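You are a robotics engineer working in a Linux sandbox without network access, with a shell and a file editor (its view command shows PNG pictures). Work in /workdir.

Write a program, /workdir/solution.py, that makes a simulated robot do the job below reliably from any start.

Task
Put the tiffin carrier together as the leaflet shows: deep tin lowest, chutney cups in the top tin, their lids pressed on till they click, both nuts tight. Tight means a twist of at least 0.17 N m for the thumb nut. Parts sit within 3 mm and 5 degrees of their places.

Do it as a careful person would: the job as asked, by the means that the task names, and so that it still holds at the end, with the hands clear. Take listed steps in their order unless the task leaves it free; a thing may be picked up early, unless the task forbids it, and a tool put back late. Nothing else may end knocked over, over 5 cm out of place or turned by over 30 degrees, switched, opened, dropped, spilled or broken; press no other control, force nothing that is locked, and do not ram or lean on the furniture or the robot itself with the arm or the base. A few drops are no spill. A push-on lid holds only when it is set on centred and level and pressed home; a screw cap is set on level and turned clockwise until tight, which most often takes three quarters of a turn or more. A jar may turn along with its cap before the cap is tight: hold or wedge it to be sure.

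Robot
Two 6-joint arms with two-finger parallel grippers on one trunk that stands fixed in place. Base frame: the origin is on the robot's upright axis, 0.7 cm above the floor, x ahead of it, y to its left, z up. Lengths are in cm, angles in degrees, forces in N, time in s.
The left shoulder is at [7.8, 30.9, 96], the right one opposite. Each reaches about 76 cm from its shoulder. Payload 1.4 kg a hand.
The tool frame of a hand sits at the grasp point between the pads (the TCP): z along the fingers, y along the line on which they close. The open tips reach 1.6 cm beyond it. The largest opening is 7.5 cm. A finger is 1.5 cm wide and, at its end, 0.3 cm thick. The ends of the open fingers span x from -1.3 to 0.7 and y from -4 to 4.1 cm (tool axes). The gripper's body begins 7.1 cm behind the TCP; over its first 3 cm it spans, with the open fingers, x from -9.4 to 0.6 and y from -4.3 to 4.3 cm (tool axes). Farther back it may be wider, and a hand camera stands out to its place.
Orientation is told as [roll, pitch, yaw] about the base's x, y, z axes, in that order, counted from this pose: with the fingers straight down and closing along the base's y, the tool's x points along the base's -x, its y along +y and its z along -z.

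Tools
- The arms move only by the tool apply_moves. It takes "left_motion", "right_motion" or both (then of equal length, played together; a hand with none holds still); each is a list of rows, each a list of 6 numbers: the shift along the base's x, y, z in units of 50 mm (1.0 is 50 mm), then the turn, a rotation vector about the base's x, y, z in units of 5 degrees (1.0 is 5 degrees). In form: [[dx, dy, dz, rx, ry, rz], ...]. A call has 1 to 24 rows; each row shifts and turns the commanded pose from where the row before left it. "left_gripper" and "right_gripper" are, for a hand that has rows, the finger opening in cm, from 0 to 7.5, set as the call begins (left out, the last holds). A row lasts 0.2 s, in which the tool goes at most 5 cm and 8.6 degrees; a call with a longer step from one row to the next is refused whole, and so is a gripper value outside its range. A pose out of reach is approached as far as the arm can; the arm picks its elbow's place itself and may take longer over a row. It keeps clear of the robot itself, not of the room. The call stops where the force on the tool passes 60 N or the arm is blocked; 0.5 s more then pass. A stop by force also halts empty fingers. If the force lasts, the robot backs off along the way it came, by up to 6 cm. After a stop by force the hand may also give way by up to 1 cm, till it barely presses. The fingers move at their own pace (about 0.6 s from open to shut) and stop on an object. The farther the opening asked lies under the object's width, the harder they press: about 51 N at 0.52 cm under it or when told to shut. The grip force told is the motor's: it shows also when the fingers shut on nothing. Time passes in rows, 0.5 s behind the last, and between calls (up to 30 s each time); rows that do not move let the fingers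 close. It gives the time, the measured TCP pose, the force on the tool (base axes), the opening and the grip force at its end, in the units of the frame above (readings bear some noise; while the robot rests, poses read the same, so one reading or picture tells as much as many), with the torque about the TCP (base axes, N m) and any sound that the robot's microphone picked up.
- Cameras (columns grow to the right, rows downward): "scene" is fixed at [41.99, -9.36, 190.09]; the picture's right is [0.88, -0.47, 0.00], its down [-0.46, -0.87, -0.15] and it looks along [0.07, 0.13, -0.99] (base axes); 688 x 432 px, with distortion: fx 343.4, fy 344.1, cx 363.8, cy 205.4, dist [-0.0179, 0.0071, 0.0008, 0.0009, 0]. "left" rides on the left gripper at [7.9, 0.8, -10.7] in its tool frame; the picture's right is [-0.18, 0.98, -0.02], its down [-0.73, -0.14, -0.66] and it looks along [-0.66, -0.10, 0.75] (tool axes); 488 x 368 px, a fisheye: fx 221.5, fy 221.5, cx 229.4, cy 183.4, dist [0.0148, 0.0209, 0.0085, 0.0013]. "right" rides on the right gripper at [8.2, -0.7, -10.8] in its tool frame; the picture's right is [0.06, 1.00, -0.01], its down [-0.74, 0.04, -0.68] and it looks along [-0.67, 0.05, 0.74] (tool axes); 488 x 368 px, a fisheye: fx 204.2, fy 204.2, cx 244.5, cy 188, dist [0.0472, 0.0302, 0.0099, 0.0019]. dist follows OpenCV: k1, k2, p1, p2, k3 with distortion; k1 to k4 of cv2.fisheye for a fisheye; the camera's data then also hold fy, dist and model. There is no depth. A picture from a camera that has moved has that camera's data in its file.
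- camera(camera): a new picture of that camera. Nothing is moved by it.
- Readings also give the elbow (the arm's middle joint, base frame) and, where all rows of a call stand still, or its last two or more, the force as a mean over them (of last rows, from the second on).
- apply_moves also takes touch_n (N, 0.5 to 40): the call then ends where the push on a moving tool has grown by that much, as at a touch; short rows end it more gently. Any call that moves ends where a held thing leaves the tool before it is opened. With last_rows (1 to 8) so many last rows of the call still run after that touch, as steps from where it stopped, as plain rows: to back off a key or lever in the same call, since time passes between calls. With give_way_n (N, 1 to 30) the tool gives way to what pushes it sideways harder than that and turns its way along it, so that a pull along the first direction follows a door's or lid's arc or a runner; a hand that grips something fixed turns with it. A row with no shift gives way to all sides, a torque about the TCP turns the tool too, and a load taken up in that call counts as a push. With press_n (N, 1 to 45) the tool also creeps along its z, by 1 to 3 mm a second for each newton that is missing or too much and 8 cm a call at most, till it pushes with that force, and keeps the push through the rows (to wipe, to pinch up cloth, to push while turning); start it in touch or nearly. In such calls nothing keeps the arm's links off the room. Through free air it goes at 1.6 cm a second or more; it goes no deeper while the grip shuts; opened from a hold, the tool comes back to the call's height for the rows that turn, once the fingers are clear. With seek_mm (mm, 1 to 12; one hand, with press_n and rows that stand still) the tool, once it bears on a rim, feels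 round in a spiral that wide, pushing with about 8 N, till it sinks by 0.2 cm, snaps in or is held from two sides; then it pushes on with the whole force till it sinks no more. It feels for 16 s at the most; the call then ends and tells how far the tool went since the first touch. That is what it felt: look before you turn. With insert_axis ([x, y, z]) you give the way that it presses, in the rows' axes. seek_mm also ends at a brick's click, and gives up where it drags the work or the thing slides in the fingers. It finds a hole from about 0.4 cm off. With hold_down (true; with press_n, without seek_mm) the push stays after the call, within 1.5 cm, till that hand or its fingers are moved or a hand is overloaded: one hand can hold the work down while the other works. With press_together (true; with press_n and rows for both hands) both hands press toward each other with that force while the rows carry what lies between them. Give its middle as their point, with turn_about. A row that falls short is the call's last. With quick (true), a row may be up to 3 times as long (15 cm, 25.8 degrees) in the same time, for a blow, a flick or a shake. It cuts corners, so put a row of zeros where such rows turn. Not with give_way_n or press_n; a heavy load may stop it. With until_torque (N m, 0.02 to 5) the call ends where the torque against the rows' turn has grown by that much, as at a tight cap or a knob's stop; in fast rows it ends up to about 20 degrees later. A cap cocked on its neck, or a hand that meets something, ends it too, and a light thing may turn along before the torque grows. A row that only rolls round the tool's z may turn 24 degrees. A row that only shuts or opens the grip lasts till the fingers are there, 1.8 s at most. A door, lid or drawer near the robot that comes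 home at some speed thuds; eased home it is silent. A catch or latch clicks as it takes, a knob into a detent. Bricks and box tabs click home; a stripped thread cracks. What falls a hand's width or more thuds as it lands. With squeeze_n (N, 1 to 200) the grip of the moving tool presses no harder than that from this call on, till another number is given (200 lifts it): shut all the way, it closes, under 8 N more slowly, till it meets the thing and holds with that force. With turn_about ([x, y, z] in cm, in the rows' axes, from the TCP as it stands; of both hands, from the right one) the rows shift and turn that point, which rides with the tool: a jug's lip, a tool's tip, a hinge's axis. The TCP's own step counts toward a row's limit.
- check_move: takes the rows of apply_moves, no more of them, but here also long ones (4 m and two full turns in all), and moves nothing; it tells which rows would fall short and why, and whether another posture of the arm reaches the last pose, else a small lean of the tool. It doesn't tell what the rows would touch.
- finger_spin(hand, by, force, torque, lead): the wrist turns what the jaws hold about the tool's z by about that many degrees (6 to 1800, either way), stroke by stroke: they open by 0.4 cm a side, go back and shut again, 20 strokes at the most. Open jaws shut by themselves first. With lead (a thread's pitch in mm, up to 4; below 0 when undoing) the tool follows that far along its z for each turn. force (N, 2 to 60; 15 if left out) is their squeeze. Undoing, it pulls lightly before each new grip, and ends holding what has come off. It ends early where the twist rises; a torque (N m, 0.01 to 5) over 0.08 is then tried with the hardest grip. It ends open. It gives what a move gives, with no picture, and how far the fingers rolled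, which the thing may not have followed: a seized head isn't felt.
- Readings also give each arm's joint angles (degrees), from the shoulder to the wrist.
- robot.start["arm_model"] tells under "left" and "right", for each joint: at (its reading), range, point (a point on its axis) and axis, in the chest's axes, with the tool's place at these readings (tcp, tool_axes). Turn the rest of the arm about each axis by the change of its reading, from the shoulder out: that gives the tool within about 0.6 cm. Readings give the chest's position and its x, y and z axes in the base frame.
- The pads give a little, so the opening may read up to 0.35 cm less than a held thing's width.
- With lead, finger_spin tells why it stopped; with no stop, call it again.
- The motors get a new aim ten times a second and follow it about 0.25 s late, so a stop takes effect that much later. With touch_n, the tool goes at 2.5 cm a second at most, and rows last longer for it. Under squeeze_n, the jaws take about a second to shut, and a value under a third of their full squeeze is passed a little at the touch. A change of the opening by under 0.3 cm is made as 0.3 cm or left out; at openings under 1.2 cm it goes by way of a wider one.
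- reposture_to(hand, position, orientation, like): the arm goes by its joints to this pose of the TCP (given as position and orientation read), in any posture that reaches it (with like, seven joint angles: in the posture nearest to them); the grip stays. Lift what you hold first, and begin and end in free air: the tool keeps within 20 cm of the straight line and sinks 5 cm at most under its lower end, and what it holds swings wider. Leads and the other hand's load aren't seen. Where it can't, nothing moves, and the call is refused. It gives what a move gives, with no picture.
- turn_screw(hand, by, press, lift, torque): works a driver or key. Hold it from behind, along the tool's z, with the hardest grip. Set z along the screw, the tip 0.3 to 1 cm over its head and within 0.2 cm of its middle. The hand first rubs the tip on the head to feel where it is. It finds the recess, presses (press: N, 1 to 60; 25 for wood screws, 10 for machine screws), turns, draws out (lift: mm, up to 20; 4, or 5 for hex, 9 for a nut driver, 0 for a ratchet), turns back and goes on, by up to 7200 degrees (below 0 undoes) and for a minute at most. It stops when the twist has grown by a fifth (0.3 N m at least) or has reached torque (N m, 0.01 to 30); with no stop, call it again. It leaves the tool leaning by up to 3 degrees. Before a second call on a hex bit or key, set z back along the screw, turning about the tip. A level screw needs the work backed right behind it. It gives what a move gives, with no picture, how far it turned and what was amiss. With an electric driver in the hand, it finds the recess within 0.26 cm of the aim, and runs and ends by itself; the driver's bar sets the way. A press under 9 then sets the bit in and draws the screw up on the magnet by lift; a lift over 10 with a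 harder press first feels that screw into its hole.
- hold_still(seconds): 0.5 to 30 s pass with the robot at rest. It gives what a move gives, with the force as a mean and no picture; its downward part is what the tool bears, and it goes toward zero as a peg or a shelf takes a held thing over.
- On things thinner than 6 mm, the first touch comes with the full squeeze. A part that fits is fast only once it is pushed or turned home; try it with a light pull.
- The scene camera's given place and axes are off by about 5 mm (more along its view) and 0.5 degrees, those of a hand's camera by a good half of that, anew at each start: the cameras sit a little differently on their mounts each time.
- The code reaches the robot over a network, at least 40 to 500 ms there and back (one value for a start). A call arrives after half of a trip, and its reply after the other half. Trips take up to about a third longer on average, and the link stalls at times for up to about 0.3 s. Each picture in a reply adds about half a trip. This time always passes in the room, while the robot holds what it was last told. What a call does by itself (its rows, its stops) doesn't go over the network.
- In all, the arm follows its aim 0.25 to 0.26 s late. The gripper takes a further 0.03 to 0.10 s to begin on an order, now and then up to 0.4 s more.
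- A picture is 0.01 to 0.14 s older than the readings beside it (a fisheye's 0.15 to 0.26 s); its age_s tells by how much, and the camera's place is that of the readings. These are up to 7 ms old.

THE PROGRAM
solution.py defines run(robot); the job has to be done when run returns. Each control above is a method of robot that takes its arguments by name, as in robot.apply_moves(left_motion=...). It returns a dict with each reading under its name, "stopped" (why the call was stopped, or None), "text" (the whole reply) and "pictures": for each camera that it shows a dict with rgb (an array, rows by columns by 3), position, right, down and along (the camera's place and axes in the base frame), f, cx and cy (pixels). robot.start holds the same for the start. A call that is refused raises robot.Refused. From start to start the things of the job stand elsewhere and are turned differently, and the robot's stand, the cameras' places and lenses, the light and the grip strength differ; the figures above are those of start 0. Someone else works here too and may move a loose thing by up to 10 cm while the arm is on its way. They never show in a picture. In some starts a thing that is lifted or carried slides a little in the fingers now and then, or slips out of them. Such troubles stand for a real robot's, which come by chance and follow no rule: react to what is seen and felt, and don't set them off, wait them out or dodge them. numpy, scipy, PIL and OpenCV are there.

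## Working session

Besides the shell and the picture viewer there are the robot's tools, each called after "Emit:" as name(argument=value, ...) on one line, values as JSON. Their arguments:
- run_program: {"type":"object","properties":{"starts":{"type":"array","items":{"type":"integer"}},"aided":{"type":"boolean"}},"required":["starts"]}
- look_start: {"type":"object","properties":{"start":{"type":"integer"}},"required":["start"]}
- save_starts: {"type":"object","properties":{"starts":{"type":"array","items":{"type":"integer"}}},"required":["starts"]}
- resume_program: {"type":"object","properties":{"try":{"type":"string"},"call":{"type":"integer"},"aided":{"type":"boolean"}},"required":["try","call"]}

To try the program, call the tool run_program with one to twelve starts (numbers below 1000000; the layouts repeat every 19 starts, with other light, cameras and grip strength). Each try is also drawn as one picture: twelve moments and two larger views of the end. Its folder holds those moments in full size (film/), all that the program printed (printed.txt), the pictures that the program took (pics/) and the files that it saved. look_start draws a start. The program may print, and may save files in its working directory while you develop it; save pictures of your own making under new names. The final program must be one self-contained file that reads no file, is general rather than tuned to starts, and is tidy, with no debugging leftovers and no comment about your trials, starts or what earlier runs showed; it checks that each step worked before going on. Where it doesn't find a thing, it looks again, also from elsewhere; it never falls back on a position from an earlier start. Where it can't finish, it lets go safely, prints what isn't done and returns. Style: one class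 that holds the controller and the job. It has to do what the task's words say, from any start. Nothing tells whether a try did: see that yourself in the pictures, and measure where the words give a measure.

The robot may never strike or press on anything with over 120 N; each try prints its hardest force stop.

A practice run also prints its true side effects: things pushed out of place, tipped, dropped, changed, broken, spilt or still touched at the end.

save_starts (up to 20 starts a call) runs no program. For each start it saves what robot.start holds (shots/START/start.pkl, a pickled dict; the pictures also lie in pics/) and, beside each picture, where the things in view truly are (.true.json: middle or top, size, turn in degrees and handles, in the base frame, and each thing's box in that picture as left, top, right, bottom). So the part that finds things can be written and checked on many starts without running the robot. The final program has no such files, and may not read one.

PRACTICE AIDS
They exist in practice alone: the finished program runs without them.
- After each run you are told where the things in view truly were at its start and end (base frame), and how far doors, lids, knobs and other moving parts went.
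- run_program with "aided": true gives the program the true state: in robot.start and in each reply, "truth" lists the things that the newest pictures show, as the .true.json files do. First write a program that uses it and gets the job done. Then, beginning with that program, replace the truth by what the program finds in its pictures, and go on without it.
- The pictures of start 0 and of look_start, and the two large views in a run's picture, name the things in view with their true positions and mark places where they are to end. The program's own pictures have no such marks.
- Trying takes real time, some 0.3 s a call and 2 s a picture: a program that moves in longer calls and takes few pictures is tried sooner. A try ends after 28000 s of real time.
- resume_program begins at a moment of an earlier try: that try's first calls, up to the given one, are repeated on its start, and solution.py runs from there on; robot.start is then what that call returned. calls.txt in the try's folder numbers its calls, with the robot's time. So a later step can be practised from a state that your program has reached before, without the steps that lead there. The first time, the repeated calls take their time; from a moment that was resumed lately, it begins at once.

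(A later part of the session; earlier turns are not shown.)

```bash
cd /workdir/runs && r=$(ls | tail -1); grep -v "follow.*[^D]$\|^  " $r/out.txt | cut -c1-150 | head -90
```

```text
[0] resumed /workdir/runs/019_start10/cp_nut.pkl 0.036502815398731674
[0] range [-75, -70, -65, -60, -55, -50, -45, -40, -35, -30, -25, -20, -15, -10, -5, 0, 5, 10, 15, 20]
[2] 0 -24 off [0.05 0.   0.02] [ 0.3 -0.4  0.5] M [-0.09 -0.09  0.09] F [0.8 0.7 3.2] 2.24
[3] 0 -48 off [ 0.07 -0.09 -0.03] [ 0.2 -0.8  0.5] M [-0.11  0.1   0.06] F [-2.2 -2.  -0.5] 2.24
[4] 0 -72 off [ 0.1  -0.29  0.02] [-0.1 -0.4  0.4] M [-0.02  0.15 -0.01] F [7.2 5.5 3.2] 2.24
[5] 0 -75 off [ 0.08 -0.26 -0.01] [-0.  -0.2  0.3] M [ 0.01 -0.06  0.02] F [ 3.4  2.3 -0.2] 2.24
[7] nut         true [55.2, -7.5, 89.6] 110.0 0 err [ 0.04  0.14 -0.09] yaw 0.5 tilt 0.4
[7] frame       true [56.3, -0.9, 81.6] -100.0 0 err [ 0.07  0.09 -0.04] yaw -0.1 tilt 0.1
[12] nut         true [55.2, -7.5, 89.6] 110.0 0 err [-0.09 -0.02  0.09] yaw -85.0 tilt 1.7
[16]   shut 2.27 15.8
[17] 1 -4 off [-0.01  0.24 -0.07] [ 0.6 -0.4  0.4] M [0.03 0.13 0.05] F [7.9 2.5 4. ] 2.27
[18] 1 -28 off [ 0.13 -0.01 -0.07] [ 0.5 -0.6  0.2] M [-0.1   0.07 -0.03] F [6.1 2.8 2.8] 2.27
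[19] 1 -52 off [ 0.09  0.07 -0.15] [ 0.2 -0.6  0.6] M [-0.04 -0.16  0.03] F [-4.1 -0.5 -0.1] 2.27
[20] 1 -75 off [ 0.13 -0.08 -0.2 ] [ 0.2 -0.6  0.7] M [-0.18  0.02  0.08] F [-8.7 -5.5  0.3] 2.27
[22] nut         true [55.2, -7.5, 89.6] 17.0 0 err [-0.09 -0.02  0.09] yaw 8.0 tilt 1.7
[22] frame       true [56.3, -0.9, 81.6] -99.0 0 err [ 0.07  0.08 -0.03] yaw -1.1 tilt 0.1
[27] nut         true [55.2, -7.5, 89.6] 17.0 0 err [-0.08 -0.1   0.06] yaw 8.3 tilt 1.4
[31]   shut 2.3 16.2
[32] 2 -4 off [ 0.02 -0.   -0.23] [ 0.6 -0.1  0.5] M [-0.04  0.14  0.03] F [8.9 5.3 2.4] 2.3
[33] 2 -28 off [-0.07  0.25 -0.29] [ 0.5 -0.2  0.6] M [ 0.12 -0.05  0.11] F [4.4 1.9 3.4] 2.3
[34] 2 -52 off [ 0.06  0.   -0.37] [ 0.6 -0.1  0.8] M [-0.15 -0.07  0.1 ] F [-8.5 -4.1 -0.4] 2.3
[35] 2 -75 off [-0.06  0.3  -0.36] [ 0.4 -0.1  0.7] M [0.04 0.04 0.08] F [1.4 0.  0.2] 2.3
[37] nut         true [55.3, -7.5, 89.5] -77.0 0 err [-0.18 -0.1   0.16] yaw -77.7 tilt 1.4
[37] frame       true [56.3, -1.0, 81.6] -99.0 0 err [ 0.08  0.19 -0.03] yaw -0.8 tilt 0.1
[42] nut         true [55.2, -7.5, 89.5] -77.0 0 err [-0.07 -0.2   0.16] yaw -77.7 tilt 1.5
[46]   shut 2.35 15.2
[47] 3 -4 off [-0.21  0.12 -0.42] [0.4 0.4 0.5] M [-0.07 -0.06  0.07] F [1.  1.  2.2] 2.35
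[48] 3 -28 off [-0.19  0.18 -0.41] [0.4 0.4 0.9] M [-0.01  0.    0.09] F [4.7 2.4 1.4] 2.35
[49] 3 -52 off [-0.18  0.2  -0.5 ] [0.5 0.2 0.9] M [ 0.08 -0.01  0.09] F [-5.2 -1.9 -0.7] 2.35
[50] 3 -75 off [-0.16  0.17 -0.51] [0.7 0.1 0.8] M [-0.11  0.03  0.07] F [-5.9 -4.7  0.1] 2.35
[52] nut         true [55.2, -7.6, 89.5] -172.0 0 err [-0.07 -0.1   0.16] yaw 17.3 tilt 1.5
[52] frame       true [56.3, -1.0, 81.6] -99.0 0 err [ 0.09  0.18 -0.03] yaw -0.8 tilt 0.1
[57] nut         true [55.2, -7.6, 89.5] -172.0 0 err [-0.08 -0.16  0.13] yaw 17.3 tilt 1.7
[61]   shut 2.35 15.9
[62] 4 -4 off [-0.14  0.13 -0.39] [0.4 0.2 0.8] M [-0.08 -0.05  0.04] F [8.2 2.8 3.1] 2.35
[63] 4 -28 off [-0.06  0.01 -0.43] [0.5 0.2 0.6] M [-0.14  0.03  0.02] F [3.7 2.9 1.6] 2.35
[64] 4 -52 off [-0.1   0.14 -0.45] [0.5 0.1 0.6] M [-0.08  0.06  0.03] F [-2.8 -0.3 -0.8] 2.35
[65] 4 -75 off [-0.1   0.08 -0.53] [0.6 0.4 0.6] M [0.   0.02 0.09] F [-7.9 -5.   0.5] 2.35
[67] nut         true [55.2, -7.7, 89.5] 93.0 0 err [-0.08 -0.06  0.13] yaw -67.7 tilt 1.7
[67] frame       true [56.3, -1.2, 81.6] -100.0 0 err [ 0.08  0.34 -0.03] yaw 0.2 tilt 0.1
[72] nut         true [55.2, -7.7, 89.5] 93.0 0 err [-0.13 -0.14  0.13] yaw -67.7 tilt 1.6
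[76]   shut 2.3 16.6
[77] 5 -4 off [0.12 0.02 0.  ] [ 0.7 -0.5  0.3] M [-0.04 -0.04  0.06] F [-4.8 -2.5  1.6] 2.3
[78] 5 -28 off [0.09 0.13 0.01] [ 0.9 -0.9  0.8] M [-0.11  0.05  0.06] F [2.7 3.  3.7] 2.3
[79] 5 -52 off [ 0.12  0.12 -0.08] [ 0.6 -0.8  0.5] M [-0.09 -0.02  0.09] F [-6.7 -3.8  0.2] 2.3
[80] 5 -75 off [ 0.11  0.08 -0.03] [ 0.6 -0.7  0.6] M [-0.12  0.07  0.06] F [4.7 3.1 1.5] 2.3
[82] nut         true [55.3, -7.7, 89.5] -2.0 0 err [-0.23 -0.14  0.13] yaw 27.3 tilt 1.6
[82] frame       true [56.3, -1.2, 81.6] -99.0 0 err [ 0.09  0.28 -0.03] yaw -0.8 tilt 0.1
[87] nut         true [55.3, -7.7, 89.5] -2.0 0 err [-0.18 -0.22  0.11] yaw 27.5 tilt 1.4
[91]   shut 2.27 15.9
[92] 6 -4 off [-0.01  0.15 -0.04] [ 0.6 -0.4  0.7] M [-0.12  0.07  0.11] F [8.1 4.2 3.3] 2.27
[93] 6 -28 off [ 0.1   0.01 -0.09] [ 0.4 -0.5  0.6] M [-0.09  0.06  0.08] F [6.5 3.2 2.4] 2.27
[94] 6 -52 off [ 0.11  0.07 -0.07] [ 0.5 -0.5  0.9] M [-0.22  0.13  0.08] F [7.8 5.3 2.3] 2.27
[95] 6 -75 off [ 0.06  0.13 -0.11] [ 0.4 -0.5  0.7] M [-0.21  0.19  0.08] F [7.2 4.8 2.4] 2.27
[97] nut         true [55.4, -7.8, 89.4] -98.0 0 err [-0.28 -0.12  0.21] yaw -56.5 tilt 1.4
[97] frame       true [56.4, -1.3, 81.6] -99.0 0 err [ 0.02  0.33 -0.03] yaw -0.7 tilt 0.1
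[102] nut         true [55.4, -7.8, 89.4] -97.0 0 err [-0.22 -0.23  0.21] yaw -57.5 tilt 1.3
[106]   shut 2.27 16.0
[107] 7 -4 off [ 0.05  0.16 -0.1 ] [ 0.7 -0.2  0.5] M [-0.04  0.04  0.09] F [6.2 1.8 2.9] 2.27
[108] 7 -28 off [ 0.03  0.2  -0.17] [ 0.4 -0.4  0.5] M [ 0.1  -0.1  -0.01] F [-8.7 -3.8 -0.2] 2.27
[109] 7 -52 off [ 0.08  0.12 -0.14] [ 0.4 -0.4  0.8] M [-0.07 -0.09  0.05] F [-1.8 -0.9 -0.1] 2.27
[110] 7 -75 off [ 0.1   0.06 -0.21] [ 0.4 -0.5  0.7] M [-0.17  0.03  0.07] F [-6.9 -3.6 -0.4] 2.27
[112] nut         true [55.5, -8.0, 89.4] 168.0 0 err [-0.32 -0.03  0.21] yaw 37.5 tilt 1.3
[112] frame       true [56.6, -1.4, 81.6] -99.0 0 err [-0.13  0.36 -0.03] yaw -0.6 tilt 0.1
[117] nut         true [55.5, -8.0, 89.4] 169.0 0 err [-0.22 -0.15  0.18] yaw 36.5 tilt 1.5
[121]   shut 2.3 16.1
[122] 8 -4 off [-0.02  0.15 -0.27] [ 0.8 -0.   0.4] M [0.09 0.14 0.07] F [9.5 3.3 2.7] 2.3
[123] 8 -28 off [-0.02  0.14 -0.34] [ 0.7 -0.   0.8] M [-0.07  0.02  0.08] F [-2.1 -0.9  1.8] 2.3
[124] 8 -52 off [ 0.06  0.04 -0.38] [ 0.6 -0.1  0.6] M [-0.01 -0.06  0.04] F [-7.9 -2.6  0.1] 2.3
[125] 8 -75 off [ 0.05  0.18 -0.32] [ 0.7 -0.   0.8] M [-0.15  0.07 -0.02] F [6.4 3.3 1.9] 2.3
[127] nut         true [55.6, -8.0, 89.4] 75.0 0 err [-0.32 -0.15  0.18] yaw -49.5 tilt 1.5
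[127] frame       true [56.6, -1.5, 81.6] -99.0 0 err [-0.04  0.35 -0.03] yaw -0.7 tilt 0.1
[132] nut         true [55.6, -8.0, 89.4] 75.0 0 err [-0.26 -0.26  0.18] yaw -49.3 tilt 1.4
[136]   shut 2.3 16.0
[136] real 301 s, cpu 6 s
```

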